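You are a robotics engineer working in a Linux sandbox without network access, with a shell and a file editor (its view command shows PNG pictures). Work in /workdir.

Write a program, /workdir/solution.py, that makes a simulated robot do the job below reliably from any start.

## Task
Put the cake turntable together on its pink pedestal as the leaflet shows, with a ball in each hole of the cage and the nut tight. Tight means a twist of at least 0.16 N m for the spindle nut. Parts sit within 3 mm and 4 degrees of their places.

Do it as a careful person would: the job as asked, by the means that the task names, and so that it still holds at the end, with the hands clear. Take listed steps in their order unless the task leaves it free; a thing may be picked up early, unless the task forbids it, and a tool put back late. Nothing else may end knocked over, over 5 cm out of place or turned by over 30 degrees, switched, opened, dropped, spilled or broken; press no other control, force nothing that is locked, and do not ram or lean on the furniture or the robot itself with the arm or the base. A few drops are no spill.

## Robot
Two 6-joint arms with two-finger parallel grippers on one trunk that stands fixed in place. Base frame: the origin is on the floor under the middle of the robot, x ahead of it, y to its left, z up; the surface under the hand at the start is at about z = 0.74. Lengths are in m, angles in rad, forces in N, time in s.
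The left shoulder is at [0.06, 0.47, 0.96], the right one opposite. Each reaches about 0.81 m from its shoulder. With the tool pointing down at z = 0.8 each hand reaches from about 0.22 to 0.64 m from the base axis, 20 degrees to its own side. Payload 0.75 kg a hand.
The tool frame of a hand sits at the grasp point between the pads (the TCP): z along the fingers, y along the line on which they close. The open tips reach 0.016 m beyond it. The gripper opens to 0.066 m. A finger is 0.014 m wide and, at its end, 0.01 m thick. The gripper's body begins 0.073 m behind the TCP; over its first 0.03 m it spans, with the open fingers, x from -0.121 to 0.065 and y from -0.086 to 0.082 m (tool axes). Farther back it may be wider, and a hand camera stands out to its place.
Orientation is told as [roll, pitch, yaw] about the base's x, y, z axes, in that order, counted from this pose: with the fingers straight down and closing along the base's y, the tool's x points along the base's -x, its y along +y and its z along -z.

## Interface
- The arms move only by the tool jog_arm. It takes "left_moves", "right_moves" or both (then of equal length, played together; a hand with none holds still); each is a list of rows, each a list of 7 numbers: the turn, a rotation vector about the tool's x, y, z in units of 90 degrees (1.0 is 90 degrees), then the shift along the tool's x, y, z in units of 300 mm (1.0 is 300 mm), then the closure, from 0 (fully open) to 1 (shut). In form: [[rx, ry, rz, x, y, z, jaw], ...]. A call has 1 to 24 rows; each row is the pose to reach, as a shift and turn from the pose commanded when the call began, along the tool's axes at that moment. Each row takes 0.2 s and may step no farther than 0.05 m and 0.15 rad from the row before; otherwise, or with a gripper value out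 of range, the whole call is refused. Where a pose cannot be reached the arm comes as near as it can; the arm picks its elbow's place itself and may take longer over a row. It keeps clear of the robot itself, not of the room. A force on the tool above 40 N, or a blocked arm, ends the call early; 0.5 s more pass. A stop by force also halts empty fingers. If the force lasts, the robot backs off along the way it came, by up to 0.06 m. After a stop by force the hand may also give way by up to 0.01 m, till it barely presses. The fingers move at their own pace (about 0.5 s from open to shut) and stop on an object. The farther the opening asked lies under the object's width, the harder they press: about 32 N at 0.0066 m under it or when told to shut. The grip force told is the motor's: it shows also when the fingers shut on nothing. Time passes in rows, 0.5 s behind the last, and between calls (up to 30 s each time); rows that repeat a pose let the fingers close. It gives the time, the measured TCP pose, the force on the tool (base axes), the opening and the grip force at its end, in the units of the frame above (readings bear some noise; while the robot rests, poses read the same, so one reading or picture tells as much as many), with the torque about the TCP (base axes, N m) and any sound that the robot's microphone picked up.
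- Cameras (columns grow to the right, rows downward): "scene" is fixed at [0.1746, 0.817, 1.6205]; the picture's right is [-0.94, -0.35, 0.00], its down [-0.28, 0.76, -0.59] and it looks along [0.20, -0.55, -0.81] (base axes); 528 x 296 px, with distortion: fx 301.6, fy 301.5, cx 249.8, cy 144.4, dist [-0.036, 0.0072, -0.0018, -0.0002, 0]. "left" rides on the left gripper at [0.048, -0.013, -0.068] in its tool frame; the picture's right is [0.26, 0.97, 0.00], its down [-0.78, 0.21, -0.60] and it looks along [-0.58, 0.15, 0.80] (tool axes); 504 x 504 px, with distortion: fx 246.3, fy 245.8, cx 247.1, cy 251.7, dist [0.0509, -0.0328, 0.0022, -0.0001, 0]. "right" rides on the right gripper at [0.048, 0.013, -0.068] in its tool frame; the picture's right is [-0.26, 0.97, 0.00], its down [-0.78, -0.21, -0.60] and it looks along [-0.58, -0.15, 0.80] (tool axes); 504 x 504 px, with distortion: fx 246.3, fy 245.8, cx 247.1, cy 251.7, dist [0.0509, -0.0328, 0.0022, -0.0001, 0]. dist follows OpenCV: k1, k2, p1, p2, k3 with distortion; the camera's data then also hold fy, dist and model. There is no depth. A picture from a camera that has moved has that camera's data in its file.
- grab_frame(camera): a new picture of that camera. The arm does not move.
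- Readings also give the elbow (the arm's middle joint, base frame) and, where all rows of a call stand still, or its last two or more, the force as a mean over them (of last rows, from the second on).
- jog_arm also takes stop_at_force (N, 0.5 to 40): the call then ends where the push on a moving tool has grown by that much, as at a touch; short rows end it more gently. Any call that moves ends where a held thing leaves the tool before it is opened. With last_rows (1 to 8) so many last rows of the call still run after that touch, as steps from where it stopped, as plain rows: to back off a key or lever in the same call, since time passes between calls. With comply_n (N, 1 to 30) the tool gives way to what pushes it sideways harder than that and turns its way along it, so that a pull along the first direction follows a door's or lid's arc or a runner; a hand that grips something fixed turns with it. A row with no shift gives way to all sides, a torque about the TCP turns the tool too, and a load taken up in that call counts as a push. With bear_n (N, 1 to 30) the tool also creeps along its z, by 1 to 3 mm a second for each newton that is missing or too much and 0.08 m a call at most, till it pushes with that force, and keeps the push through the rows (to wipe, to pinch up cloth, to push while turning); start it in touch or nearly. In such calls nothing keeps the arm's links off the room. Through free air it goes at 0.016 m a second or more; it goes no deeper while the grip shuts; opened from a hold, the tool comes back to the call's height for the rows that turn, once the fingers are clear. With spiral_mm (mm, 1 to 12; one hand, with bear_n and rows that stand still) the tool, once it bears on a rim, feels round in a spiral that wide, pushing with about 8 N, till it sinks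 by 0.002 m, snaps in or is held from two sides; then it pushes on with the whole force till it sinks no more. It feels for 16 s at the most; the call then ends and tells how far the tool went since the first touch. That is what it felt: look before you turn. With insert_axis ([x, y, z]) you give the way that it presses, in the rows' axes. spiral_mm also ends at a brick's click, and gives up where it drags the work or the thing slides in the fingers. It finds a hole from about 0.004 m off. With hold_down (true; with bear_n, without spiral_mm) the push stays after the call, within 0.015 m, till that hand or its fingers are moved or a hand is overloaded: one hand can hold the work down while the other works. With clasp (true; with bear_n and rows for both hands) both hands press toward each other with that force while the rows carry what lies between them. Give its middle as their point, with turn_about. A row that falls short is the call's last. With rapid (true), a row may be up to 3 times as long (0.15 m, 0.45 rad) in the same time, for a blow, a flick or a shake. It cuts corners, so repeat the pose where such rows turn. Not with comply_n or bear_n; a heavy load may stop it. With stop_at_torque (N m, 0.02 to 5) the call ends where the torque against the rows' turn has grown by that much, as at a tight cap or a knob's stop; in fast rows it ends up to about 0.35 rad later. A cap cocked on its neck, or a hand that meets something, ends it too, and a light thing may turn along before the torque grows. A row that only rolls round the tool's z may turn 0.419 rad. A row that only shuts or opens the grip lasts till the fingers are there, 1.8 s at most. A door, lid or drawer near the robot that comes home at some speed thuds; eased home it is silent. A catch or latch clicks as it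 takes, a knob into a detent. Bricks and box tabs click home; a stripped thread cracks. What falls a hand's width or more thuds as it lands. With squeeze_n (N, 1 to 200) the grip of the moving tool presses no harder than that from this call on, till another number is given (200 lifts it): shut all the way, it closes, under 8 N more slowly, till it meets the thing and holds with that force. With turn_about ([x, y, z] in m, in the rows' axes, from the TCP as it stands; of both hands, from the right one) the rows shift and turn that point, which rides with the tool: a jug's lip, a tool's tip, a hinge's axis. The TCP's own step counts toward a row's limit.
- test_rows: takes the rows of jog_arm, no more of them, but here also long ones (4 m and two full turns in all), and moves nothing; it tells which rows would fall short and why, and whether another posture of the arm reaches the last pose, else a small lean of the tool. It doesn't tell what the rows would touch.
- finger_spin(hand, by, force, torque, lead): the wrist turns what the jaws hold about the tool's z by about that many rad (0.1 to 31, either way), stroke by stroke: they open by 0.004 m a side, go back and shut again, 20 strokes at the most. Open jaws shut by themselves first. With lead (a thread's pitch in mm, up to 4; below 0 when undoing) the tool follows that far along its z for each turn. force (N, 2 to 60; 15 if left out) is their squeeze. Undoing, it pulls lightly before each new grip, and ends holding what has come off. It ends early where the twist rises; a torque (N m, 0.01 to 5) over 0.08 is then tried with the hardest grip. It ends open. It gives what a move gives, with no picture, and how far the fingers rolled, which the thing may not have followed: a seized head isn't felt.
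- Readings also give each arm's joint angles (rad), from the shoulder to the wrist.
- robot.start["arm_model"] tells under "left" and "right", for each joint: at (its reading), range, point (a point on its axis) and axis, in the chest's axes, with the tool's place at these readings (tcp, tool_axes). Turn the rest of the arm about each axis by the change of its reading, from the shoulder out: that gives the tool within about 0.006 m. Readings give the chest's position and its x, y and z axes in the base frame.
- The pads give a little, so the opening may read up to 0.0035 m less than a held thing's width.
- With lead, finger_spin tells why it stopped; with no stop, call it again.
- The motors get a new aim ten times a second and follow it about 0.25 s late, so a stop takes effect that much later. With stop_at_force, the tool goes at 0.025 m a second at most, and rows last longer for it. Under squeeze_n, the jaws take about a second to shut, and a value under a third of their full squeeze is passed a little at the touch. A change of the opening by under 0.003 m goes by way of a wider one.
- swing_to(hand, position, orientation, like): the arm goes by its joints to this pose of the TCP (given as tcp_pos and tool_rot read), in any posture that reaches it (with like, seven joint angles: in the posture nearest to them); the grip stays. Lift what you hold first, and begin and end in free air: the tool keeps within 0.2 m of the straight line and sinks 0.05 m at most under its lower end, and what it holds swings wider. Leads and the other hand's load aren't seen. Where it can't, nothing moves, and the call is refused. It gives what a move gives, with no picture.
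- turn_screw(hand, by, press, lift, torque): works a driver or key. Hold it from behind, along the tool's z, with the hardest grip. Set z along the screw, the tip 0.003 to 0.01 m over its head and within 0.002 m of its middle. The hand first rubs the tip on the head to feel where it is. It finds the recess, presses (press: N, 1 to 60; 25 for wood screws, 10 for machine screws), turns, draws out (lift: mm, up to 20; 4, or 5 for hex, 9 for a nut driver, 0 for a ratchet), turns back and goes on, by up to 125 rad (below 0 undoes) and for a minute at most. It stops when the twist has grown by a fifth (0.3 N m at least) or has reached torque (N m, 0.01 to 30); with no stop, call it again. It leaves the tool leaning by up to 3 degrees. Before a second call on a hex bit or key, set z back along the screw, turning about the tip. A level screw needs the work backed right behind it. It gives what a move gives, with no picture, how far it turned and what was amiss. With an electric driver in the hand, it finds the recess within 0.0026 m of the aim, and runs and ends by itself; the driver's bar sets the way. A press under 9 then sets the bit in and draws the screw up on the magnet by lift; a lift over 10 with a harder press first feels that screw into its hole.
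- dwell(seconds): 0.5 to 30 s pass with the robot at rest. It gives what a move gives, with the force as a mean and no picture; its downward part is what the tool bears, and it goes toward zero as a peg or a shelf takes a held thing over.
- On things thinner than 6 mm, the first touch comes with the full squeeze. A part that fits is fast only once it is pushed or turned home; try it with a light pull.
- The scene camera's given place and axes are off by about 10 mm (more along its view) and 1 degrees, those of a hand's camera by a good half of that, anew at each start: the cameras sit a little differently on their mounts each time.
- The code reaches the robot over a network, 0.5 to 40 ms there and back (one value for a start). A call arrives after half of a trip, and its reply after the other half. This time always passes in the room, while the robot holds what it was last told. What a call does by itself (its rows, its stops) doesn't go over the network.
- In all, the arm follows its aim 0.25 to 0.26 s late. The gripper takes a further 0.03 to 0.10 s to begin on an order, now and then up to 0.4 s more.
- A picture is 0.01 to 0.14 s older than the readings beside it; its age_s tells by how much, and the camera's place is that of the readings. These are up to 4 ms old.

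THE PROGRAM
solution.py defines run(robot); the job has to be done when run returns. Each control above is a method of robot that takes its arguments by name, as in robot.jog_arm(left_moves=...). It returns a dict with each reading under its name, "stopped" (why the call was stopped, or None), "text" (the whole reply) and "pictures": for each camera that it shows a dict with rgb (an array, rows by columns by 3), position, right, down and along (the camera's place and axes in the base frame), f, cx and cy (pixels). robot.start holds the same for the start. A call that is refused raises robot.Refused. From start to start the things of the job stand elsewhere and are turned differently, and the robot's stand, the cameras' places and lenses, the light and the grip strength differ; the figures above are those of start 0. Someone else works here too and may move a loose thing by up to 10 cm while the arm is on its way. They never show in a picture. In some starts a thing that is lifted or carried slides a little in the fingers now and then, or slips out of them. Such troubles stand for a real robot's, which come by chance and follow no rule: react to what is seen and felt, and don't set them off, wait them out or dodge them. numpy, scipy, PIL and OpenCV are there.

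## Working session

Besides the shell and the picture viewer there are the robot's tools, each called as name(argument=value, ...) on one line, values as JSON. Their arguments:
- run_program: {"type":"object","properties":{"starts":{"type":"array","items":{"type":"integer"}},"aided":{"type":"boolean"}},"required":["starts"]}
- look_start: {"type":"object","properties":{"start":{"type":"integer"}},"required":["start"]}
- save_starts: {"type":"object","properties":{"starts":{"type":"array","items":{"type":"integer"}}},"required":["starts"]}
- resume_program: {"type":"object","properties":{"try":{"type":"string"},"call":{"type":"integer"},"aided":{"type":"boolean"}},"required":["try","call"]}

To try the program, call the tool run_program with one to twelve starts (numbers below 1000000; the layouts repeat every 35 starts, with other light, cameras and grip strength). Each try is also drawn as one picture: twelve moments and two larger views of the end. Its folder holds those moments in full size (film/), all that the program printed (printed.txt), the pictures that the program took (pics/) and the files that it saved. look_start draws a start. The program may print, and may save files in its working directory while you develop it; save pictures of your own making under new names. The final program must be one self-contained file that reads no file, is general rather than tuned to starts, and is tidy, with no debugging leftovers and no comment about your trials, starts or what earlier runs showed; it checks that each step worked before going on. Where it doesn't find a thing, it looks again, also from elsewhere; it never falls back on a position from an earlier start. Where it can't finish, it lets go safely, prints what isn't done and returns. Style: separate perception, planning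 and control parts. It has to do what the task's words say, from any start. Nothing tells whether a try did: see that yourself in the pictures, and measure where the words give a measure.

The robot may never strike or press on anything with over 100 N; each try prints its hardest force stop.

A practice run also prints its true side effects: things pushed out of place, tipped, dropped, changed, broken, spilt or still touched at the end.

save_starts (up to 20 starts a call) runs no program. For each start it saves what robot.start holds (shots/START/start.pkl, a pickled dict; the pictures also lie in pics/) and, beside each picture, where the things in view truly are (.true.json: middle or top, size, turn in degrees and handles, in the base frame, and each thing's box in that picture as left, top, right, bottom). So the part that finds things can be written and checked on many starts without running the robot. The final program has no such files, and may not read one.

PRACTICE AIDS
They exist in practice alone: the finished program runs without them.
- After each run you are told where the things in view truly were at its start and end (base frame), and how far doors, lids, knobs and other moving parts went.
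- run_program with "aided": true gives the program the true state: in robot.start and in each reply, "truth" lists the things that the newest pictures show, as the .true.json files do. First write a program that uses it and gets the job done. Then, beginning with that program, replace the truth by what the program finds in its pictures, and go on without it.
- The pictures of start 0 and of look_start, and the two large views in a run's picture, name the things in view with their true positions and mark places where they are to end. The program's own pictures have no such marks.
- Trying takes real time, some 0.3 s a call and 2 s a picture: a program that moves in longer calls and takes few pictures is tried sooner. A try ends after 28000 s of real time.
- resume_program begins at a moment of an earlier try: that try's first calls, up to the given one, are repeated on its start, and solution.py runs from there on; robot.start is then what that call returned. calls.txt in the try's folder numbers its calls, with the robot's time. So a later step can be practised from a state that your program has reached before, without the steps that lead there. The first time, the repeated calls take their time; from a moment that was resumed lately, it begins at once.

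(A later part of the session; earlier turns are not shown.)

```bash
cd /workdir; cat src/c_planning.py
```

```text
# ======================================================================================================
# Planning
# ======================================================================================================

@dataclass
class Grip:
    """How a part is taken from above: which point of its axis goes to which point between the fingers."""
    height: float
    between: tuple
    ground: float  # the face under the fingertips
    width: float
    opening: float


GRIPS = {
    PEDESTAL: Grip(0.068, (0.003, 0, FINGER_TIP), RACE, 0.010, 0.036),
    BUSH: Grip(0.022, (0.003, 0, FINGER_TIP), 0.0, 0.018, 0.040),
    CAGE: Grip(0.0095, (0.003, 0, FINGER_TIP), CAGE_PLATE, 0.0295, 0.048),
    BALL: Grip(0.011, (0.0005, 0, 0.0085), 0.0, 0.019, 0.034),  # the fingertips stay above a tray's ring seats
    DISC: Grip(0.008, (0.003, 0, FINGER_TIP), 0.0053, 0.040, 0.058),
    NUT: Grip(0.003, (0, 0, FINGER_TIP), 0.0, 0.028, 0.044),
}
LEANS = (0.0, 0.08, 0.16, 0.24, 0.32, 0.4, 0.48, 0.56, 0.64, 0.72, 0.8)
SLIDES = (0.0, -0.0035, 0.0035)  # a ball beside a tray's rim is taken off the middle of the pads
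PACES = {BALL: 0.012, PLATTER: 0.02}  # these are carried more slowly than the rest
OPEN = 0.066
MOUTH = 0.0062  # how high above the race a ball is let go
UPRIGHT_REACH = 0.575  # how far from the shoulder an upright hand works with ease
STROKE, STROKES = 2.7, 12  # the wrist's roll to either side, and more strokes than the thread can take
TIGHT, FIRM = 0.33, 0.2  # N m; the nut must stand the first twist once, or the second one over four steps
OFFERING = pose([0.42, 0.0, 1.0], attitude(-np.pi / 2, np.pi / 2, -np.pi / 2))  # the left hand, held out to the right
SIDEWAYS = np.array([[0.0, 0, 1], [1, 0, 0], [0, 1, 0]])  # a level tool that points along x and closes up and down


@functools.lru_cache(64)
def finger_points(width):
    return np.array([[x, side * (width / 2 + y), FINGER_TIP - back]
                     for side in (1, -1) for back in (0, 0.01, 0.022, 0.036, 0.052, 0.07)
                     for x in np.linspace(min(-0.008, FINGER_BACK - 0.35 * back), FINGER_FRONT + 0.21 * back, 3)
                     for y in (0.095 * back, max(0.01, 0.003 + 0.42 * back))])


def body_points():
    """Points on the fingers' rail, the housing of the camera, and the wrist."""
    rail = itertools.product((-0.035, 0, 0.035), np.linspace(-0.086, 0.086, 9), (-0.073, -0.088, -0.103))
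    front = itertools.product((-0.09, -0.06, 0.05), (-0.035, -0.012, 0.012, 0.035), (-0.066, -0.1))
    ends = itertools.product((-0.121, 0.065), (-0.035, -0.012, 0.012, 0.035), np.linspace(-0.066, -0.13, 7))
    wrist = [radius * way + back * UP for way in compass(8)
             for radius, back in ((0.045, -0.14), (0.045, -0.17), (0.045, -0.2), (0.022, -0.24))]
    return np.array([*rail, *front, *ends, *wrist])


BODY = body_points()


def surface_points(shape):
    return np.array([radius * way + height * UP for radius, bottom, top in shape.bodies
                     for height in (bottom, top) for way in compass(8 + int(radius * 300))])


def clearance(points, things):
    """The least distance from the points to any of the things."""
    middle = points.mean(0)
    reach = norm(points - middle, axis=1).max() + 0.28
    return min([thing.distance(points).min() for thing in things if norm(thing.spot - middle) < reach], default=1.0)


def from_stand(points):
    return (np.c_[points[:, 0], abs(points[:, 1:])] - STAND).max(1).min()


def headroom(points, things):
    """How far the points are from the things, the table and the robot's stand."""
    return min(clearance(points, things), points[:, 2].min() - TABLE, from_stand(points))


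def kept_above(tool, opening, level):
    """The pose, raised if need be till the fingertips are clear of a level."""
    lowest = apply(tool, finger_points(opening))[:, 2].min()
    return shifted(tool, max(0, level + 0.0015 - lowest) * UP)


def grasp_pose(shape, spot, rotation):
    """The tool's pose for taking a part that stands at the spot."""
    grip = GRIPS[shape]
    tool = pose(spot + grip.height * UP - rotation @ grip.between, rotation)
    return kept_above(tool, grip.opening, spot[2] + grip.ground)


def stance_cost(chain, tool, grip, things, limit=np.inf):
    """How poor a pose is for fine work with a straight way up from it; infinite if unusable or over the limit."""
    if not chain.reaches(tool):
        return np.inf
    joints = chain.joints_for(tool)
    strain = 2 * max(0, 0.55 - joints[4]) + 4 * max(0, 0.9 - joints[2]) + 0.03 * joints[5] ** 2 + 0.1 * joints[3] ** 2
    if strain > limit or not chain.reaches(shifted(tool, 0.016 * UP)):
        return np.inf
    housing = headroom(apply(tool, BODY), things)
    fingers = clearance(apply(tool, np.r_[finger_points(grip.opening), finger_points(grip.width)]), things)
    if fingers < -0.004 or housing < 0.002:
        return np.inf
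    crowding = max(0, 1 - fingers / 0.008) ** 2 + max(0, 1 - housing / 0.025) ** 2
    crowding += 3 * norm(tool[:2, 2]) * (fingers < 0)  # only upright fingers can grip while they rest on a rim
    snags = sum(norm(untwist(inv(snag) @ tool) / np.repeat([0.03, 0.35], 3)) < 1 for snag in chain.snags)
    return crowding + strain + snags + (not chain.reaches(shifted(tool, 0.05 * UP)))


def lean_cost(lean):
    return 2.5 * lean ** 2 + 0.3 * lean


def best_grasp(chain, shape, spot, things, leans=LEANS, slides=(0.0,)):
    """The cost and pose of the best way to close the fingers round a part at the spot."""
    best = (np.inf, None)
    for lean, slide, turn in itertools.product(leans, slides, np.arange(-10, 11) * np.pi / 12):
        cost = lean_cost(lean) + 30 * abs(slide)
        if cost < best[0]:
            rotation = attitude(chain.heading_to(spot) + turn, lean)
            tool = grasp_pose(shape, spot + slide * rotation[:, 0] * [1, 1, 0], rotation)
            cost += stance_cost(chain, tool, GRIPS[shape], things, best[0] - cost)
            best = (cost, tool) if cost < best[0] else best
    return best


def best_placing(chain, held, spot, grip, things):
    """The cost and tool pose for standing a round part upright on a spot; held is its pose in the hand."""
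    tools = [pose(spot, rot_z(turn)) @ inv(held) for turn in np.arange(36) * np.pi / 18]
    return min(((stance_cost(chain, tool, grip, things), tool) for tool in tools), key=lambda option: option[0])


def best_righting(chain, thing, spot, things):
    """The cost and grasp for a bush on its side: leaned along it, so that the opposite lean stands it up."""
    options, grip = [(np.inf, None)], GRIPS[BUSH]
    for place in (thing.place, BUSH.turned_over(thing.place)):
        heading = np.arctan2(-place[1, 2], -place[0, 2])
        for lean, roll in itertools.product(np.arange(0.35, 0.86, 0.07), (0, np.pi)):
            rotation = attitude(heading, lean, roll)
            tool = pose(apply(place, 0.028 * UP) - rotation @ [0, 0, 0.004], rotation)
            lowest = apply(tool, finger_points(grip.opening))[:, 2].min()
            tool = shifted(tool, (place[2, 3] - BUSH.radius + 0.001 - lowest) * UP)
            cost = stance_cost(chain, tool, grip, things)
            if np.isfinite(cost):
                blind = 2 * (roll > 0 and spot[2] > TABLE + TRAY_RIM)  # the camera would end beneath the hand
                cost += best_placing(chain, inv(tool) @ place, spot, grip, things)[0] + blind + abs(lean - 0.7) - 0.7
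                options.append((cost, tool))
    return min(options, key=lambda option: option[0])


def best_transfer(chain, thing, spot, things, leans=LEANS):
    """The cost and the grasp with which one arm can take a part and stand it on the spot."""
    others = [other for other in things if other is not thing]
    if thing.lying:
        return best_righting(chain, thing, spot, others)
    if thing.shape is BALL or (thing.shape is NUT and spot[2] > TABLE + RACE):  # these need not arrive quite upright
        slides = SLIDES if thing.shape is BALL else (0.0,)
        cost, tool = best_grasp(chain, thing.shape, thing.spot, others, leans, slides)
        return cost + best_grasp(chain, thing.shape, spot, others)[0], tool
    best = (np.inf, None)
    for lean in leans:
        if lean_cost(lean) > best[0]:
            break
        cost, tool = best_grasp(chain, thing.shape, thing.spot, others, [lean])
        if tool is not None:
            cost += best_placing(chain, inv(tool) @ pose(thing.spot), spot, GRIPS[thing.shape], others)[0]
            best = min(best, (cost, tool), key=lambda option: option[0])
    return best


def free_spots(shape, things):
    """Level spots among the things, and how much room a part would have on each; it may overhang a tray's rim."""
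    spots = np.stack(np.meshgrid(np.arange(0.25, 0.6, 0.01), np.arange(-0.25, 0.8, 0.01), TABLE), -1).reshape(-1, 3)
    ground = [apply(thing.place, [*(TRAY_HALF * corner), 0]) for thing in things if thing.shape is TRAY
              for corner in itertools.product((1, -1), repeat=2)] + [thing.spot for thing in things]
    hull, foot = cv2.convexHull(np.float32(ground)[:, :2].copy()), shape.bodies[0][0]
    rooms = [[cv2.pointPolygonTest(hull, (float(x), float(y)), True) - foot for x, y, _ in spots]]
    rooms += [thing.distance(spots + 0.008 * UP, True) - (foot if thing.shape is TRAY else shape.radius)
              for thing in things]
    spots[:, 2] = [floor_at(spot, things) for spot in spots]
    return spots, np.min(rooms, 0)


def relay_spots(thing, giver, taker, things):
    """Spots where one arm can set a part down for the other, best first."""
    spots, room = free_spots(thing.shape, [other for other in things if other is not thing])
    strain = [np.maximum(norm((spots - chain.shoulder)[:, :2], axis=1) - 0.55, 0) for chain in (giver, taker)]
    costs = strain[0] + 2 * strain[1] + 2 * np.maximum(0.03 - room, 0) + 0.02 * norm(spots - thing.spot, axis=1)
    costs += (0.1 if thing.shape is BALL else 0.02) * (spots[:, 2] == TABLE)
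    return [spots[index] for index in np.argsort(costs) if room[index] > 0.005][:40:8]


def free_shifts(chain, things):
    """Free shifts of the turntable, the short ones first, and how far from the shoulder each one leaves it."""
    spot = next(thing.spot for thing in things if thing.shape is PEDESTAL)
    loose = [thing for thing in things if not thing.fitted]
    for shift in (length * way for length in (0.02, 0.035, 0.045, 0.06, 0.08) for way in compass(24)):
        passed = spot + 0.004 * UP + np.outer([0.6, 1], shift)
        if min(thing.distance(passed, True).min() for thing in loose) > PEDESTAL.radius + 0.006:
            yield shift, norm((spot + shift - chain.shoulder)[:2])


def shift_nearer(chain, spot, things):
    """How to slide the turntable if the arm cannot stand upright over it with a bent elbow; else None."""
    def cost(option):
        return option[1] + 3 * max(0, option[1] - 0.605) + 2 * max(0, norm(option[0]) - 0.035)

    distance = norm((spot - chain.shoulder)[:2])
    shift, nearer = min(free_shifts(chain, things), key=cost, default=(None, distance))
    return shift if distance > max(UPRIGHT_REACH, nearer + 0.01) else None


def shift_clear(chain, things, wanted, cost_with):
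    """How to slide the turntable out of the way to a wanted thing, at a cost that depends on the others; or None."""
    options = []
    for shift, distance in free_shifts(chain, things):
        cost = 40 * max(0, norm(shift) - 0.035) + 60 * max(0, distance - UPRIGHT_REACH)
        if cost < min((option[0] for option in options), default=np.inf) and distance < 0.61:
            moved = [Thing(thing.shape, shifted(thing.place, shift * thing.fitted), thing.fitted)
                     for thing in things if thing is not wanted]
            options.append((cost + cost_with(moved), shift))
    cost, shift = min(options, key=lambda option: option[0], default=(np.inf, None))
    return shift if np.isfinite(cost) else None


def nut_attitude(chain, spot, roll):
    """A tool that points down over the spot, as straight as the reach allows, its last joint near the given angle."""
    options = [attitude(chain.heading_to(spot), lean, chain.sign * roll) for lean in np.arange(0, 0.09, 0.01)]
    above = spot + 0.022 * UP
    return next((option for option in options if chain.reaches(grasp_pose(NUT, above, option))), options[-1])


def receiving(nut, back):
    """The right hand facing the offered nut from a distance, its fingers crosswise to those of the left one."""
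    rotation = attitude(np.pi / 2, np.pi / 2, np.pi)
    return pose(apply(nut, GRIPS[NUT].height * UP), rotation) @ pose([0, 0, -FINGER_TIP - back])


def rim_grasp(spot, bearing, dip, depth):
    """The open hand round the platter's rim, the lower finger just under the skirt and in by the depth."""
    rotation = rot_z(bearing) @ rot_y(dip) @ SIDEWAYS
    skirt = spot + rot_z(bearing) @ [RIM[0], 0, SKIRT]
    return pose(skirt - rotation @ [0.003, 0.003 - OPEN / 2, FINGER_TIP - depth], rotation)


def hanging(depth):
    """The pinched platter's pose in the hand: it droops about its skirt till it rests on the lower fingertip."""
    rotation = SIDEWAYS.T @ rot_y(np.arctan2(0.0085, depth))
    return pose([0.003, 0.001, FINGER_TIP - depth - 0.002] - rotation @ RIM, rotation)


def platter_hold(held, peg, engaged, bearing, things):
    """The tool's pose with the socket this far over a peg's top, as level as the gripper's body allows."""
    for tilt in np.arange(0, 0.45, 0.015):
        rotation = rot_z(bearing) @ rot_y(tilt)
        tool = pose(peg - engaged * (rotation[:, 2] if engaged > 0 else UP), rotation) @ inv(held)
        if headroom(apply(tool, BODY), things) > 0.006:
            return tool
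    return None


def platter_lift(held, spot, bearing, things):
    """Poses that draw the platter off its post, or up from the tray, with the post's top on the socket's axis."""
    post = SOCKET_DEPTH if spot[2] > TABLE + 0.015 else 0.0
    first = max(0, TABLE + 0.026 - spot[2])
    return [platter_hold(held, spot + post * UP, post - first - rise, bearing, things)
            for rise in (0, 0.012, 0.024, 0.045)]


def platter_release(held, hub, bearing):
    """The poses in which the hand lets the seated platter go, and in which it is out from under the skirt."""
    pinch, level = apply(held, RIM), rot_z(bearing) @ rot_y(-0.03) @ SIDEWAYS
    tool = pose(hub + (PLATTER_SEAT - HUB_TOP) * UP + rot_z(bearing) @ RIM - level @ pinch, level)
    return [tool, shifted(tool, rot_z(bearing) @ [pinch[2] - FINGER_TIP - 0.016, 0, 0])]


def sideways_cost(chain, tools, things):
    """How poor a run of sideways poses is; infinite if one of them cannot be used."""
    if any(tool is None or not chain.reaches(tool) for tool in tools):
        return np.inf
    bodies, joints = [apply(tool, BODY) for tool in tools], np.array([chain.joints_for(tool) for tool in tools])
    guard = min(from_stand(apply(chain.forward(angles), BODY)) for angles in joints)  # the robot goes by its readings
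    if min(guard, *(headroom(body, things) for body in bodies)) < 0.004:
        return np.inf
    strain = np.maximum(0.5 - np.minimum(joints - chain.LOW, chain.HIGH - joints), 0).max(0).sum()
    raised = [thing for thing in things if thing.shape is not TRAY]
    return strain + max(0, 1 - min(guard, *(clearance(body, raised) for body in bodies)) / 0.04) ** 2


def best_platter_placing(chain, held, hub, side, things):
    """The cost and bearing for lowering the platter on the hub, the hand coming from the given side."""
    options = []
    for bearing in chain.heading_to(hub) + side * np.arange(0.3, 2.0, 0.1):
        tools = [platter_hold(held, hub, engaged, bearing, things) for engaged in (-0.04, HUB_TOP - PLATTER_SEAT)]
        if tools[1] is not None:
            tilt = np.arccos(min(1, (tools[1] @ held)[2, 2]))
            tools += platter_release(held, hub, bearing)
            options.append((sideways_cost(chain, tools, things) + 3 * tilt, bearing))
    return min(options, default=(np.inf, 0.0))


def rim_way(spot, bearing, dip, depth, things):
    """The hand's way to the platter's rim, and with the platter on into free air."""
    tool = rim_grasp(spot, bearing, dip, depth)
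    return [tool @ pose([0, 0, -depth - 0.02]), tool, *platter_lift(hanging(depth), spot, bearing, things)]


def best_rim_way(chain, spot, side, dip, depth, things):
    """The cost and bearing of the best way to the rim of a platter on the spot, from the given side."""
    options = [(np.inf, 0.0)]
    for bearing in chain.heading_to(spot) + side * np.arange(0.5, 1.9, 0.15):
        tool = rim_grasp(spot, bearing, dip, depth)
        ends = [tool, tool @ pose([0, 0, -depth - 0.02])]
        fingers = min(clearance(apply(end, finger_points(OPEN)), things) for end in ends)
        if fingers > 0.002 and np.isfinite(sideways_cost(chain, ends, things)):
            outlying = max(0, apply(tool, -0.2 * UP)[1] - spot[1] - 0.15)
            way = rim_way(spot, bearing, dip, depth, things)
            options.append((sideways_cost(chain, way, things) + 3 * outlying, bearing))
    return min(options)


def best_rim_grasp(chain, spot, hub, gap, things):
    """The side, bearing, dip and depth of the best pinch on the platter, given the gap under its skirt.

    The deeper the pinch, the less the platter droops."""
    options = []
    for side in (1, -1):
        later, _ = best_platter_placing(chain, hanging(0.025), hub, side, things)
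        for dip in np.arange(0.25, 0.62, 0.05):
            depth = min(0.042, (gap - 0.002 - 0.013 * np.cos(dip)) / np.sin(dip))
            cost, bearing = best_rim_way(chain, spot, side, dip, depth, things)
            options.append((later + cost + dip - 30 * depth, side, bearing, dip, depth))
    cost, *grasp = min(options)
    if not np.isfinite(cost):
        raise Trouble("there is no room to take the platter by its rim")
    return grasp


def parking(chain, origin, side, dip, depth, things):
    """A free spot for the pinched platter, well away from its origin, and the hand's way there."""
    spots, room = free_spots(PLATTER, things)
    costs = 30 * np.maximum(0.02 - room, 0) + 10 * abs(norm(spots - origin, axis=1) - 0.23)
    options = [(*best_rim_way(chain, spots[index], side, dip, depth, things), index)
               for index in [index for index in np.argsort(costs) if room[index] > 0.006][:150:5]]
    cost, bearing, index = min(options, key=lambda option: option[0] + costs[option[2]], default=(np.inf, 0, 0))
    if not np.isfinite(cost):
        raise Trouble("there is no room to set the platter aside")
    return spots[index], rim_way(spots[index], bearing, dip, depth, things)


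def within_reach(chain, tool):
    """The pose itself, or the nearest one toward the shoulder that the arm reaches."""
    inward = unit((chain.shoulder - tool[:3, 3]) * [1, 1, 0])
    options = (shifted(tool, way * inward) for way in np.arange(0, 0.2, 0.005))
    return next((option for option in options if chain.reaches(option)), tool)


def route(chain, start, end, points, things):
    """Poses that lead up, across and down to the end, as low as keeps the points clear of everything."""
    best = (-np.inf, [end])
    for direct, inward, rise in itertools.product((False, True), (0.0, 0.08, -0.06), (0.0, 0.025, 0.05, 0.08, 0.12)):
        level = max(start[2, 3], end[2, 3]) + rise
        corners = [within_reach(chain, shifted(tool, [-inward, 0, level - tool[2, 3]])) for tool in (start, end)]
        corners[0] = start if direct else corners[0]
        if not all(corner is start or chain.reaches(corner) for corner in corners):
            continue
        first, last = map(chain.joints_for, corners)
        count = 3 + int(norm(end[:3, 3] - start[:3, 3]) / 0.015 + abs(last - first).max() / 0.12)
        passed = [chain.true_pose(chain.between(first, last, share)) for share in np.linspace(0, 1, count)]
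        room = min(headroom(apply(tool, points), things) for tool in passed)
        way = [corner for corner, tool in zip(corners, (start, end)) if norm(corner - tool) > 0.003] + [end]
        if room > 0.016:
            return way
        best = max(best, (room, way), key=lambda option: option[0])
    if best[0] < 0:
        raise Trouble("there is no clear way for the hand")
    return best[1]


def viewpoint(chain, target, turn=0.0, lean=0.0, distance=0.17):
    """A pose in which the tool points at the target from a distance, leaned more if the reach asks it."""
    for more in np.arange(0, 0.7, 0.07):
        rotation = rot_z(chain.heading_to(target)) @ rot_y(-more) @ attitude(turn, lean)
        tool = pose(target - distance * rotation[:, 2], rotation)
        if chain.reaches(tool):
            return tool
    return None
```

```bash
cd /workdir; sed -n 1,370p src/d_control.py
```

```text
# ======================================================================================================
# Control
# ======================================================================================================

class Arm:
    """Moves one arm to true poses in spite of its soft, sticking joints."""

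    SAG = np.array([0, 0.0125, 0.007, 0.015, 0.007, 0])  # how far each joint hangs under its aim, per lever
    PLAY = np.array([0.002, 0.013, 0.007, 0.003, 0.006, 0.003])  # how far each joint trails by friction
    ROLL_STIFFNESS = 7.5  # N m per rad
    CONTACT = 15  # N; a push from below that the joints' friction does not explain

    def __init__(self, robot, hand):
        self.robot, self.hand = robot, hand
        model = robot.start["arm_model"][hand]
        self.chain = Kinematics(np.add(robot.start["chest position"], model["point"][1]), model["axis"][0][2])
        self.jaw, self.trim, self.side, self.anchored = 0.0, np.zeros(6), np.zeros(6), False
        self.read(robot.start)
        self.goal = self.aim = self.joints
        self.camera = Camera(robot.start["pictures"][hand], self.chain, self.joints)

    def read(self, reply):
        self.reply = reply
        self.joints = np.delete(reply[self.hand + "_joint angles"], 2)
        self.width = reply[self.hand + "_width"]

    @property
    def tool(self):
        return self.chain.true_pose(self.joints)

    def aim_for(self, joints):
        return joints - self.SAG * self.chain.levers(joints) + self.PLAY * self.side - self.trim

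    def anchor(self):
        """Rows count from the motors' aim, so this gives them an aim that is known outright."""
        self.goal, self.side = self.joints, np.zeros(6)
        lifted = np.clip(self.joints + [0, -0.02, 0.02, 0, 0, 0], self.chain.LOW + 0.02, self.chain.HIGH - 0.02)
        aim = self.chain.forward(self.aim_for(lifted))
        angles = Rotation.from_matrix(aim[:3, :3] @ DOWN).as_euler("xyz")
        self.read(self.robot.swing_to(hand=self.hand, position=aim[:3, 3].tolist(), orientation=angles.tolist(),
                                      like=list(self.reply[self.hand + "_joint angles"])))
        self.goal, self.aim, self.anchored = self.joints, self.chain.inverse(aim), True

    def follow(self, path):
        """Runs through joint angles."""
        for first in range(0, len(path), 24):
            origin, rows = inv(self.chain.forward(self.aim)), []
            lead = self.aim - self.goal
            for joints in path[first:first + 24]:
                self.side = np.clip(self.side + (joints - self.goal) / 0.001, -1, 1)
                lead += np.clip(0.6 * (self.aim_for(joints) - joints - lead), -0.012, 0.012)
                self.goal, self.aim = joints, joints + lead
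                step = untwist(origin @ self.chain.forward(self.aim))
                rows.append([*map(float, step[3:] / (np.pi / 2)), *map(float, step[:3] / 0.3), self.jaw])
            self.jog(rows)

    def jog(self, rows):
        """Sends the rows. If the arm stops short, they count from where it stands from then on."""
        try:
            self.read(self.robot.jog_arm(**{self.hand + "_moves": rows}))
            reasons = [text for key, text in self.reply.items() if text and (key == "stopped" or "out of reach" in key)]
        except self.robot.Refused as refusal:
            reasons = [refusal]
        if reasons:
            self.goal, self.aim, self.anchored = self.joints, self.joints + self.aim - self.goal, False
            raise Trouble(f"the {self.hand} arm stopped short ({reasons[0]})")

    def line(self, first, last, pace):
        """Joint angles of the rows along a straight line; it starts and ends slowly."""
        tools = [self.chain.forward(self.chain.between(first, last, share)) for share in np.linspace(0, 1, 5)]
        ways = 4 * np.array([untwist(inv(before) @ after) for before, after in zip(tools, tools[1:])])
        turn = max(norm(ways[:, 3:], axis=1).max(), 0.8 * abs(last - first)[3:].sum())
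        count = int(np.ceil(max(norm(ways[0, :3]) / pace, turn / min(0.095, 6 * pace)))) + 2
        steps = np.minimum(1, np.minimum(np.arange(1, count + 1) / 2, np.arange(count, 0, -1) ** 2 / 6))
        return [self.chain.between(first, last, share) for share in np.cumsum(steps) / steps.sum()]

    def move(self, *tools, pace=0.03):
        """Goes through the poses along straight lines, at about this distance a row."""
        path = [self.goal]
        for tool in tools:
            joints = self.chain.joints_for(tool)
            if joints is None:
                raise Trouble(f"the {self.hand} hand does not reach there")
            path += self.line(path[-1], joints, pace)
        self.follow(path[1:])

    def learn(self):
        """Makes up from now on for what the joints fall short of; only for use in free air."""
        miss = self.joints - self.goal
        self.trim = self.trim + 0.65 * miss * (abs(miss) > 0.0007)

    def set_opening(self, width):
        self.jaw = float(np.clip(1 - width / OPEN, 0, 1))
        self.jog([[0, 0, 0, 0, 0, 0, self.jaw]] * 4)

    def close_on(self, shape):
        """Shuts the fingers; unless they stop at the part's width, opens them again and returns False."""
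        self.set_opening(0)
        holds = -0.0045 < self.width - GRIPS[shape].width < 0.0008
        if not holds:
            self.set_opening(GRIPS[shape].opening)
        return holds

    def roll(self, angle):
        """Turns the last joint alone to an angle."""
        turn = angle - self.goal[5]
        shares = np.linspace(0, 1, int(abs(turn) / 0.4) + 2)[1:]
        self.goal, self.aim = (joints + turn * np.eye(6)[5] for joints in (self.goal, self.aim))
        self.jog([[0, 0, float(self.chain.sign * turn * share / (np.pi / 2)), 0, 0, 0, self.jaw] for share in shares])

    def nudge(self, by):
        """Shifts the motors' aim and changes nothing else."""
        before = self.chain.forward(self.aim)
        aim = self.chain.inverse(shifted(before, by))
        self.goal, self.aim = self.goal + aim - self.aim, aim
        self.jog([[0, 0, 0, *map(float, by @ before[:3, :3] / 0.3), self.jaw]] * 2)

    @property
    def wind_up(self):
        """The twist with which the last joint strains toward smaller angles, its own friction included."""
        return self.ROLL_STIFFNESS * (self.joints[5] - self.aim[5])

    def look(self):
        return Picture(self.camera, self.robot.grab_frame(camera=self.hand)["pictures"][self.hand], self.width)

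    def above(self, tool):
        """How far the hand stands above a pose."""
        return self.tool[2, 3] - tool[2, 3]

    def lower(self, tool, heights, free=True):
        """Sinks in stages to these heights above the pose; False as soon as something holds it up.

        The joints keep their direction on the way down, so the hand runs far more truly than it can be
        shifted. In free air each stage makes up for the miss of the one before."""
        for height in heights:
            way = abs(self.above(tool) - height)
            self.move(shifted(tool, height * UP), pace=np.clip(way / 3, 0.002, 0.008))
            felt = self.reply[self.hand + "_wrist_force"][2] > self.CONTACT
            if self.above(tool) - height > (0.0015 if felt else 0.0075 if free else 0.0055):
                return False
            if free:
                self.learn()
        return True

    def settle(self, tool, heights, tolerance):
        """Sinks to the pose, and anew while the joints stick too far off it; False if something holds the hand up."""
        short = 0
        for attempt in range(6):
            if not self.lower(tool, heights):
                return False
            miss = self.tool[:3, 3] - tool[:3, 3] - heights[-1] * UP
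            short += miss[2] > 0.0046
            if norm(miss / tolerance) < 1 + 0.15 * attempt or short == 2:
                break
            self.move(shifted(tool, (heights[-1] + 0.016) * UP), pace=0.008)
            heights = [heights[-1] + 0.006, heights[-1]]
        return short < 2


@dataclass
class Load:
    """A part in a hand, and its pose in the tool's frame."""
    arm: Arm
    thing: Thing
    held: np.ndarray
    way: list  # the hand's way to the part and on into free air
    trail: list  # the poses through which it has been carried since

    def blocker(self):
        return Thing(self.thing.shape, self.arm.tool @ self.held)


class Hands:
    """Moves both hands about the room, looks with them, and takes and leaves parts."""

    STANDS = {"left": [(0.38, 0.6, 0.2, -0.1), (0.55, 0.52, 0, 0), (0.38, 0.35, -0.2, -0.15),
                       (0.53, 0.25, -0.3, 0.1), (0.38, 0.1, -0.5, -0.1)],
              "right": [(0.38, -0.28, 0, -0.15), (0.55, -0.28, 0, 0), (0.5, -0.1, 0.5, 0.2), (0.36, -0.06, 0.4, -0.1)]}

    def __init__(self, robot, room):
        self.left, self.right = self.arms = [Arm(robot, hand) for hand in ("left", "right")]
        self.room, self.load, self.last_seen, self.searches = room, None, {}, 0

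    # ---- moving about

    def go(self, arm, tool):
        points, pace, trail = [BODY, finger_points(arm.width)], 0.03, []
        if self.load and self.load.arm is arm:
            points.append(apply(self.load.held, surface_points(self.load.thing.shape)))
            pace, trail = PACES.get(self.load.thing.shape, pace), self.load.trail
        arm.trim = np.zeros(6)
        way = route(arm.chain, arm.tool, within_reach(arm.chain, tool), np.vstack(points), self.room.things)
        trail += [arm.tool, way[0]]
        arm.move(*way, pace=pace)
        trail += way[1:]

    def park(self, arm):
        rest = pose([0.32, -arm.chain.sign * 0.5, 0.97], attitude(0))
        if norm(arm.tool[:3, 3] - rest[:3, 3]) > 0.03:
            self.go(arm, rest)

    def travel(self, arm, tool):
        """Takes the hand and its load through free air to a pose, the other hand out of the way."""
        other = self.right if arm is self.left else self.left
        if other.chain.sign * (tool[1, 3] - other.tool[1, 3]) < 0.36:
            self.park(other)
        self.go(arm, tool)

    def rise(self, arm, height):
        arm.trim = np.zeros(6)
        arm.move(within_reach(arm.chain, shifted(arm.chain.true_pose(arm.goal), height * UP)), pace=0.012)

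    # ---- looking

    def view(self, arm, tool):
        self.travel(arm, tool)
        return arm.look()

    def sweep(self, arm, turn=0.0):
        """Pictures of the arm's half of the table, from well above everything on it."""
        return [self.view(arm, pose([x, y, 0.98], attitude(heading + turn, lean)))
                for x, y, heading, lean in self.STANDS[arm.hand]]

    def nearest_arm(self, spot):
        return min(self.arms, key=lambda arm: norm(arm.chain.shoulder - spot))

    def views_round(self, spot, turns=(-1.2, 0, 1.2), arm=None):
        """Yields pictures of a spot from above and from several sides."""
        arm = arm or self.nearest_arm(spot)
        for turn in turns:
            tool = viewpoint(arm.chain, np.r_[spot[:2], 0.78], turn, 0.15 * abs(turn))
            if tool is not None and tool[2, 3] > 0.91 and tool[0, 3] < 0.58:
                yield self.view(arm, tool)

    def look_round(self, *where):
        return list(self.views_round(*where))

    def locate(self, shape):
        """A loose part of this kind.

        If none is known it is sought where one was last seen, then everywhere, and at last under the platter."""
        room, spot = self.room, self.last_seen.pop(shape, None)
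        if spot is not None:
            room.find(shape, self.look_round(spot), (spot, 0.16), fallen=True)
        if not room.loose(shape):
            self.searches += 1
            turn = (0.0, -0.6, 0.6)[self.searches % 3]
            room.find(shape, self.sweep(self.left, turn) + self.sweep(self.right, turn), fallen=True)
        if not room.loose(shape) and self.searches == 2 and room.loose(PLATTER):
            spot = self.set_platter_aside()
            room.find(shape, self.look_round(spot), (spot, 0.16), fallen=True)
        if not room.loose(shape):
            raise Trouble(f"no {shape.name} can be found")
        self.searches = 0
        return min(room.loose(shape), key=lambda thing: norm(thing.spot - room.on_axis(0)))

    def miss(self, thing, how="is not where it was"):
        """Notes that a thing is not where it should be, so that it will be sought."""
        if thing.shape is not PEDESTAL:
            self.room.things = self.room.besides(thing)
            self.room.false_spots.append(thing.spot)
        self.last_seen[thing.shape] = thing.spot
        raise Trouble(f"the {thing.shape.name} {how}")

    def check_stack(self, picture):
        if not self.room.refit_stack(picture, [self.load.blocker()] if self.load else []):
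            self.miss(self.room.built_in(PEDESTAL))

    def check_load(self):
        """Looks how the part sits in the fingers now, and returns the picture."""
        picture = self.load.arm.look()
        held = fit_held(self.load.thing.shape, self.load.held, picture)
        self.load.held = self.load.held if held is None else held
        return picture

    # ---- taking and leaving parts

    def reach_round(self, arm, thing, tool):
        """Brings the open fingers down round a thing, measuring it on the way; returns the corrected grasp."""
        grip = GRIPS[thing.shape]
        arm.jaw = 1 - grip.opening / OPEN
        clear = thing.shape.height - grip.height + 0.015
        self.travel(arm, shifted(tool, (clear + 0.03) * UP))
        crowded = clearance(apply(tool, finger_points(grip.opening)), self.room.besides(thing)) < 0.004
        last = [clear / 3, 0.003, 0] if crowded else [clear / 3, 0]
        for within, heights, tolerance in ((0.012, [clear], 0.01), (0.0025, last, 0.0022)):
            before = thing.place
            if thing.fitted:
                self.check_stack(arm.look())
            elif not self.room.refit(thing, arm.look(), within=within):
                self.miss(thing)
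            tool = thing.place @ inv(before) @ tool if thing.lying else shifted(tool, thing.spot - before[:3, 3])
            if not arm.settle(tool, heights, tolerance):
                if arm.above(tool) > min(0.0068, thing.shape.height - grip.height - 0.0027):
                    arm.chain.snags.append(tool)
                    raise Trouble(f"the fingers met something beside the {thing.shape.name}")
                arm.trim = np.zeros(6)  # the fingers rest on something, but reach far enough down the part
                arm.move(shifted(tool, max(0, arm.above(tool) - 0.003) * UP), pace=0.003)
        return tool

    def take(self, arm, thing, tool, lift=0.04):
        tool = self.reach_round(arm, thing, tool)
        if not arm.close_on(thing.shape):
            self.miss(thing)
        held = inv(arm.tool) @ thing.place
        held = thing.shape.turned_over(held) if held[2, 2] > 0 else held
        self.room.things.remove(thing)
        over = within_reach(arm.chain, shifted(tool, 0.04 * UP))
        self.load = Load(arm, thing, shifted(held, [0, -held[1, 3], 0]), [over, tool, over], [])
        arm.move(within_reach(arm.chain, shifted(tool, lift * UP)), pace=0.3 * lift)

    def slide_stack(self, shift):
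        """Draws the turntable over the table by its topmost narrow part."""
        arm, room = self.left, self.room
        handle = next(filter(None, map(room.built_in, (NUT, DISC, BUSH, PEDESTAL))))
        _, tool = best_grasp(arm.chain, handle.shape, handle.spot, room.besides(handle))
        if tool is None:
            raise Trouble("the hand cannot take hold of the turntable")
        tool = self.reach_round(arm, handle, tool)
        if not arm.close_on(handle.shape):
            self.miss(room.built_in(PEDESTAL))
        start = arm.tool
        arm.move(shifted(tool, shift), pace=0.003)
        arm.move(arm.tool, pace=0.003)
        room.move_stack(room.on_axis(0) + (arm.tool - start)[:3, 3] * [1, 1, 0])
        arm.set_opening(GRIPS[handle.shape].opening)
        self.rise(arm, 0.08)
        self.check_stack(arm.look())

    def bring_stack_nearer(self):
        shift = shift_nearer(self.left.chain, self.room.on_axis(0), self.room.things)
        if shift is not None:
            self.slide_stack(shift)

    def tip_over(self, nut):
        """Pushes a nut that stands on its edge over on to its face."""
        others, middle = self.room.besides(nut), apply(nut.place, NUT.height / 2 * UP)
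        way = max(nut.place[:3, 2], -nut.place[:3, 2], key=lambda way: clearance(middle[None] + 0.03 * way, others))
        _, tool, arm = min(((*best_grasp(arm.chain, BALL, middle - 0.03 * way + 0.002 * UP, others), arm)
                            for arm in self.arms), key=lambda plan: plan[0])
        if tool is None:
            raise Trouble("no hand can tip the nut over")
        arm.jaw = 0.98
        self.travel(arm, shifted(tool, 0.03 * UP))
        arm.lower(tool, [0.01, 0])
        arm.move(shifted(tool, 0.03 * way), pace=0.003)
        arm.jaw = 1 - GRIPS[NUT].opening / OPEN
        self.rise(arm, 0.05)
        self.room.things, self.last_seen[NUT] = others, middle

    def let_go(self, place, opening, fitted):
        arm, thing = self.load.arm, self.load.thing
        self.load, thing.place, thing.fitted = None, place, fitted
        self.room.things.append(thing)
        arm.set_opening(opening)

    def leave(self, spot, fitted):
        """Lets the load go where it stands, and draws the hand up."""
        arm = self.load.arm
        self.let_go(pose(spot), GRIPS[self.load.thing.shape].opening, fitted)
        self.rise(arm, 0.045)

    def put_back(self):
        """Returns the load to where it was taken, by the way that it came."""
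        arm, thing, (away, *way) = self.load.arm, self.load.thing, self.load.way
        arm.move(*self.load.trail[::-1], way[-1], pace=0.02)
        self.load.trail = []
        arm.move(*way[-2::-1], pace=0.005)
```

```bash
cd /workdir; sed -n 370,710p src/d_control.py
```

```text
        arm.move(*way[-2::-1], pace=0.005)
        self.let_go(thing.place, GRIPS[thing.shape].opening if thing.shape in GRIPS else OPEN, thing.fitted)
        arm.move(away, pace=0.008)

    def fetch(self, shape, spot, arms=None, leans=LEANS):
        """Gets a part into the hand that can best bring it to a spot on the turntable, by a relay if need be."""
        arms = arms or self.arms
        if self.load and (self.load.thing.shape is not shape or self.load.arm not in arms):
            self.put_back()
        offset = spot - self.room.on_axis(0)
        for _ in range(4):
            if self.load:
                return self.load.arm
            thing, spot = self.locate(shape), self.room.on_axis(0) + offset
            if thing.lying and shape is NUT:
                self.tip_over(thing)
                continue
            cost, tool, arm = min(((*best_transfer(arm.chain, thing, spot, self.room.things, leans), arm)
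                                   for arm in arms), key=lambda plan: plan[0])
            relay = self.plan_relay(thing, spot, leans) if cost > 0.6 else None
            if relay and relay[0] < cost:
                self.take(relay[1], thing, relay[2])
                self.set_down(relay[3])
            elif np.isfinite(cost):
                if shape is DISC:
                    self.preview(arm, inv(tool) @ thing.place, spot)
                self.take(arm, thing, tool)
            else:
                self.clear_way(thing)
        if not self.load:
            raise Trouble(f"the {shape.name} has not come to hand")
        return self.load.arm

    def clear_way(self, thing):
        """Moves the turntable or the platter if they keep both hands from a part."""
        def cost_with(things):
            return min(best_transfer(arm.chain, thing, thing.spot, things)[0] for arm in self.arms)

        others, shift = self.room.besides(thing), None
        if np.isfinite(cost_with([other for other in others if not other.fitted])):
            shift = shift_clear(self.left.chain, self.room.things, thing, cost_with)
        if shift is not None:
            self.slide_stack(shift)
        elif any(norm(platter.spot - thing.spot) < 0.15 for platter in self.room.loose(PLATTER)):
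            self.set_platter_aside()
        else:
            self.miss(thing, "is out of reach")

    def preview(self, arm, held, spot):
        """Measures the turntable from the very posture in which a wide load will later hide it."""
        _, tool = best_placing(arm.chain, held, spot, GRIPS[DISC], self.room.things)
        if tool is not None:
            self.check_stack(self.view(arm, shifted(tool, 0.06 * UP)))

    def plan_relay(self, thing, spot, leans):
        """The cost, the arm, its grasp and the spot for first setting a part down within easier reach."""
        others, taker, options = self.room.besides(thing), self.nearest_arm(spot), []
        giver = min(self.arms, key=lambda arm: best_grasp(arm.chain, thing.shape, thing.spot, others)[0])
        for middle in relay_spots(thing, giver.chain, taker.chain, self.room.things):
            first, tool = best_transfer(giver.chain, thing, middle, self.room.things)
            second, _ = best_transfer(taker.chain, Thing(thing.shape, pose(middle)), spot, others, leans)
            options.append((0.5 + 0.3 * first + second, giver, tool, middle))
        return min(options, key=lambda option: option[0], default=None)

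    def placing(self, spot, rotation=None):
        """The tool's pose that stands the load on the spot, turned as little as may be from a given one."""
        chain, shape, held = self.load.arm.chain, self.load.thing.shape, self.load.held
        if rotation is None:
            cost, tool = (best_grasp(chain, BALL, spot, self.room.things) if shape is BALL else
                          best_placing(chain, held, spot, GRIPS[shape], self.room.things))
            if not np.isfinite(cost):
                raise Trouble(f"the {self.load.arm.hand} hand cannot stand the {shape.name} there")
            rotation = tool[:3, :3]
        if shape in (BALL, NUT):
            middle = shape.height / 2 * UP
            return pose(spot + middle - rotation @ apply(held, middle), rotation)
        turned = rotation @ held[:3, :3]
        return pose(spot, rot_z(np.arctan2(turned[1, 0], turned[0, 0]))) @ inv(held)

    def set_down(self, spot):
        arm, tool = self.load.arm, self.placing(spot)
        self.travel(arm, shifted(tool, 0.035 * UP))
        self.check_load()
        tool = self.placing(spot, tool[:3, :3])
        arm.lower(tool, [0.012, 0.004])
        arm.lower(tool, [-0.001], free=False)
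        self.leave(spot, False)

    def drop_in(self, index):
        """Lets the held ball go in the mouth of a pocket; the fingertips stay above the cage."""
        arm, room = self.load.arm, self.room
        tool = self.placing(room.pocket(index) + MOUTH * UP)
        picture = self.view_with_load(shifted(tool, 0.04 * UP))
        if not room.inspect_cage(picture, [self.load.blocker()]):
            self.check_stack(picture)
        if room.filled[index]:
            raise Trouble("the pocket holds a ball already")
        tool = self.placing(room.pocket(index) + MOUTH * UP, tool[:3, :3])
        tool = kept_above(tool, arm.width, room.pocket(index)[2] + CAGE_PLATE + 0.0005)
        room.filled[index] = True
        if not arm.settle(tool, [0.015, 0.005, 0], 0.0025):
            raise Trouble("something is in the pocket already")
        self.leave(room.pocket(index), True)

    def view_with_load(self, tool):
        self.travel(self.load.arm, tool)
        return self.check_load()

    def thread_on(self, rest, entry, rotation=None):
        """Lowers the load over the spindle to its seat; entry is the height at which the fit gets close."""
        arm, room, name = self.load.arm, self.room, self.load.thing.shape.name
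        tool = self.placing(room.on_axis(rest), rotation)
        self.check_stack(self.view_with_load(shifted(tool, (THREAD_TOP - rest + 0.03) * UP)))
        tool = self.placing(room.on_axis(rest), tool[:3, :3])
        arm.lower(tool, [THREAD_TOP - rest + 0.012])
        for nudge in (0 * UP, 0 * UP, *0.001 * compass(4), *0.002 * compass(4, 0.8)):
            self.check_stack(self.check_load())
            tool = self.placing(room.on_axis(rest) + nudge, tool[:3, :3])
            depths = [*np.arange(entry - rest - 0.005, 0.002, -0.006), -0.0015]
            if arm.settle(tool, [THREAD_TOP - rest + 0.005, entry - rest + 0.002], np.array([0.001, 0.001, 0.003])):
                arm.lower(tool, depths, free=False)
                if arm.above(tool) < min(0.01, 0.55 * (entry - rest)):
                    return
            arm.move(shifted(tool, (THREAD_TOP - rest + 0.014) * UP), pace=0.008)
        raise Trouble(f"the {name} does not go on the spindle")

    # ---- the nut

    def catch_thread(self):
        """Gives the held nut its first turn and lets it go; if it is seen off the thread, turns it back instead."""
        arm, room, astray = self.load.arm, self.room, False
        try:
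            self.stroke(arm)
            self.check_stack(self.check_load())
            off = self.load.blocker().spot - room.on_axis(NUT_START - PITCH)
            astray = max(norm(off[:2]), off[2]) > 0.0028
        finally:
            if not astray:
                self.leave(room.on_axis(NUT_START - PITCH), True)
        if astray:
            arm.roll(STROKE + 0.1)
            raise Trouble("the nut has not caught the thread")

    def screw_down(self, nut):
        """Turns the nut stroke by stroke till it stands the twist; False if it turns without end."""
        arm, room, opening, tight = self.left, self.room, GRIPS[NUT].opening, False
        rotation = nut_attitude(arm.chain, nut.spot, -STROKE)
        arm.jaw = 1 - opening / OPEN
        self.check_stack(self.view(arm, shifted(grasp_pose(NUT, nut.spot, rotation), 0.025 * UP)))
        arm.settle(grasp_pose(NUT, nut.spot, rotation), [0.014, 0.006, 0.002], 0.002)
        for _ in range(STROKES):
            self.check_stack(arm.look())
            self.wind_back(arm, grasp_pose(NUT, nut.spot, rotation))
            if not arm.close_on(NUT):
                raise Trouble("the fingers did not close on the nut")
            tight = self.stroke(arm)
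            arm.set_opening(opening)
            nut.place[2, 3] = max(room.on_axis(NUT_SEAT)[2], nut.spot[2] - PITCH * STROKE / np.pi)
            if tight:
                break
        self.rise(arm, 0.035)
        return tight

    def lift_off(self, nut):
        """Takes the nut off the spindle, unless a light pull shows that the thread holds it."""
        arm, room, level = self.left, self.room, self.room.on_axis(0)[2]
        tool = grasp_pose(NUT, nut.spot, nut_attitude(arm.chain, nut.spot, 0))
        self.take(arm, nut, tool, 0.01)
        self.check_stack(self.check_load())
        if room.on_axis(0)[2] > level + 0.004:
            arm.move(tool, pace=0.002)
            room.move_stack(np.r_[room.on_axis(0)[:2], level])
            self.leave(room.on_axis(NUT_SEAT), True)
            raise Trouble("the nut does not get tight")
        self.rise(arm, 0.04)

    def turn_over(self, nut):
        """Passes the nut to the right hand, which takes it by its other face and sets it down."""
        giver, taker = self.left, self.right
        spot = relay_spots(nut, taker.chain, giver.chain, self.room.things)[0]
        self.view_with_load(OFFERING)
        place = NUT.turned_over(self.load.blocker().place)
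        taker.jaw = 1 - GRIPS[NUT].opening / OPEN
        self.go(taker, receiving(place, 0.1))
        try:
            for back in (0.05, 0.025, 0.012):
                taker.move(receiving(place, back), pace=0.008)
                taker.learn()
                place = fit_offered(place, taker.look())
            taker.move(receiving(place, 0), pace=0.004)
            if not taker.close_on(NUT):
                raise Trouble("the right hand has missed the nut")
            held = inv(taker.tool) @ place
            self.load = Load(taker, Thing(NUT, pose(spot)), shifted(held, [0, -held[1, 3], 0]), [], [])
            self.load.way = [shifted(self.placing(spot), rise * UP) for rise in (0.04, 0, 0.04)]
            giver.set_opening(GRIPS[NUT].opening)
        finally:
            for arm in (giver, taker):
                arm.move(arm.tool @ pose([0, 0, -0.06]), pace=0.008)
        self.set_down(spot)

    @staticmethod
    def wind_back(arm, tool):
        """Rolls the open hand back and centres it on the nut; rolling shakes the joints loose, so they follow."""
        for attempt in range(5):
            arm.nudge(np.clip(0.8 * (tool[:3, 3] - arm.tool[:3, 3]), -0.004, 0.004))
            if attempt:
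                arm.roll(0)
            arm.roll(STROKE)
            if norm((tool[:3, 3] - arm.tool[:3, 3]) / [0.001, 0.001, 0.0025]) < 1 + 0.2 * attempt:
                break

    @staticmethod
    def stroke(arm):
        """Turns the held nut in steps that shrink as it resists, pressing the pedestal down; True once it is tight."""
        arm.nudge(-0.005 * UP)
        firm = 0
        while arm.goal[5] > 0.01 - STROKE and arm.wind_up < TIGHT and firm < 4:
            arm.roll(max(-STROKE, arm.goal[5] - min(0.27, (TIGHT + 0.05 - arm.wind_up) / 1.2)))
            firm += arm.wind_up > FIRM
        tight = arm.wind_up >= TIGHT or firm == 4
        arm.roll(arm.joints[5])
        arm.nudge(0.004 * UP)
        return tight

    # ---- the platter

    def plan_pinch(self, to_stand=False):
        """Looks at the loose platter; returns it, and the side, bearing, dip and depth of the best pinch."""
        arm, room, platter = self.left, self.room, self.locate(PLATTER)
        if not room.refit(platter, self.view(arm, viewpoint(arm.chain, platter.spot + 0.039 * UP)), 0.004):
            self.miss(platter)
        gap = SKIRT if to_stand else SKIRT + platter.spot[2] - floor_at(platter.spot, room.things)
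        return platter, *best_rim_grasp(arm.chain, platter.spot, room.on_axis(HUB_TOP), gap, room.besides(platter))

    def take_platter(self, platter, bearing, dip, depth):
        """Pinches the rim from the side and lifts the platter."""
        arm, room = self.left, self.room
        others, hub = room.besides(platter), room.on_axis(HUB_TOP)
        back, *_ = rim_way(platter.spot, bearing, dip, depth, others)
        arm.jaw = 0.0
        self.travel(arm, shifted(back, 0.03 * UP))
        arm.lower(back, [0.01, 0])
        found = fit(PLATTER_SIDE, platter.place, [arm.look()], [0.003, 0.003, 0.003, 0.02, 0.02, 1e-4], WIDE)
        if found.share < 0.35:
            self.miss(platter)
        spot = apply(found.place, rot_z(bearing) @ RIM) - rot_z(bearing) @ RIM
        back, tool, *lift = way = rim_way(spot, bearing, dip, depth, others)
        arm.move(tool @ pose([0, 0, -depth - 0.004]), pace=0.006)
        arm.learn()
        arm.move(tool, pace=0.006)
        arm.set_opening(0)
        if arm.width < 0.008:
            arm.set_opening(OPEN)
            arm.move(back, pace=0.008)
            raise Trouble("the fingers did not close on the platter")
        room.things, self.load = others, Load(arm, platter, hanging(depth), way, [])
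        arm.move(*lift, pace=0.006)
        self.check_load()
        arm.move(platter_hold(self.load.held, np.r_[spot[:2], hub[2]], -0.04, bearing, others), pace=0.012)

    def set_platter_aside(self):
        """Stands the platter somewhere else, and returns the spot that it has covered."""
        arm, (platter, side, bearing, dip, depth) = self.left, self.plan_pinch(to_stand=True)
        spot, way = parking(arm.chain, platter.spot, side, dip, depth, self.room.besides(platter))
        self.take_platter(platter, bearing, dip, depth)
        self.travel(arm, way[-1])
        self.load = Load(arm, Thing(PLATTER, pose(spot)), self.load.held, way, [])
        self.put_back()
        return platter.spot

    def engage_platter(self, bearing, short):
        """Lowers the socket over the hub, aimed short by so much; False if it stays up on the hub's edge."""
        arm, room, tolerance = self.left, self.room, np.array([0.0015, 0.0015, 0.004])

        def hold(engaged):
            hub = room.on_axis(HUB_TOP) - rot_z(bearing) @ [short, 0, 0]
            return platter_hold(self.load.held, hub, engaged, bearing, room.things)

        arm.lower(hold(-0.024), [0.006, 0])
        self.check_stack(self.check_load())
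        for _ in range(2):
            if not arm.settle(hold(-0.004), [0.012, 0.004, 0], tolerance):
                return False
            self.check_stack(self.check_load())
            if norm((hold(-0.004) - arm.tool)[:2, 3]) < 0.002:
                break
        for engaged in (0.004, 0.01, HUB_TOP - PLATTER_SEAT):
            arm.move(hold(engaged), pace=0.003)
            if arm.above(hold(engaged)) > 0.0075:
                return False
        self.check_load()
        return norm(self.load.blocker().spot - room.on_axis(PLATTER_SEAT)) < 0.012

    def lay_platter(self):
        """Puts the platter's socket over the disc's hub, lets go and draws the hand out sideways.

        A socket that lands short of the hub tips onto it, one that lands beyond tips away from it."""
        arm, room = self.left, self.room
        side = -np.sign(arm.joints[3])
        cost, bearing = best_platter_placing(arm.chain, self.load.held, room.on_axis(HUB_TOP), side, room.things)
        if not np.isfinite(cost):
            raise Trouble("there is no room to lay the platter on")
        for short in (0.0008, 0.003, -0.0012):
            over = platter_hold(self.load.held, room.on_axis(HUB_TOP), -0.04, bearing, room.things)
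            self.check_stack(self.view_with_load(over))
            if self.engage_platter(bearing, short):
                break
            self.rise(arm, 0.03)
            self.check_load()
        else:
            raise Trouble("the platter does not go over the hub")
        level, out = platter_release(self.load.held, room.on_axis(HUB_TOP), bearing)
        arm.move(level, pace=0.004)
        if arm.above(level) > 0.008 or arm.width > 0.017:
            raise Trouble("the platter is not down on the disc")
        self.let_go(pose(room.on_axis(PLATTER_SEAT)), 0.038, True)
        arm.move(out, pace=0.008)
        self.rise(arm, 0.06)

    # ---- after a trouble

    def recover(self, regrasp=False):
        """Gets both hands into free air, and notes a part that has left the fingers."""
        load = self.load
        if load and load.arm.width < 0.006:
            self.last_seen[load.thing.shape], self.load = load.blocker().spot, None
        for arm in self.arms:
            if arm.jaw == 1 and not self.load:
                arm.set_opening(GRIPS[NUT].opening)
            if arm.tool[2, 3] < 0.9:
                self.rise(arm, 0.04)
            if not arm.anchored or abs(arm.joints - arm.goal).max() > 0.035:
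                arm.anchor()
        if self.load and (regrasp or PEDESTAL in self.last_seen):
            self.put_back()
        if PEDESTAL in self.last_seen:
            spot = self.last_seen.pop(PEDESTAL)
            self.room.find_stack(self.look_round(spot))
            if norm(self.room.on_axis(0) - spot) > 0.02:
                self.bring_stack_nearer()
```

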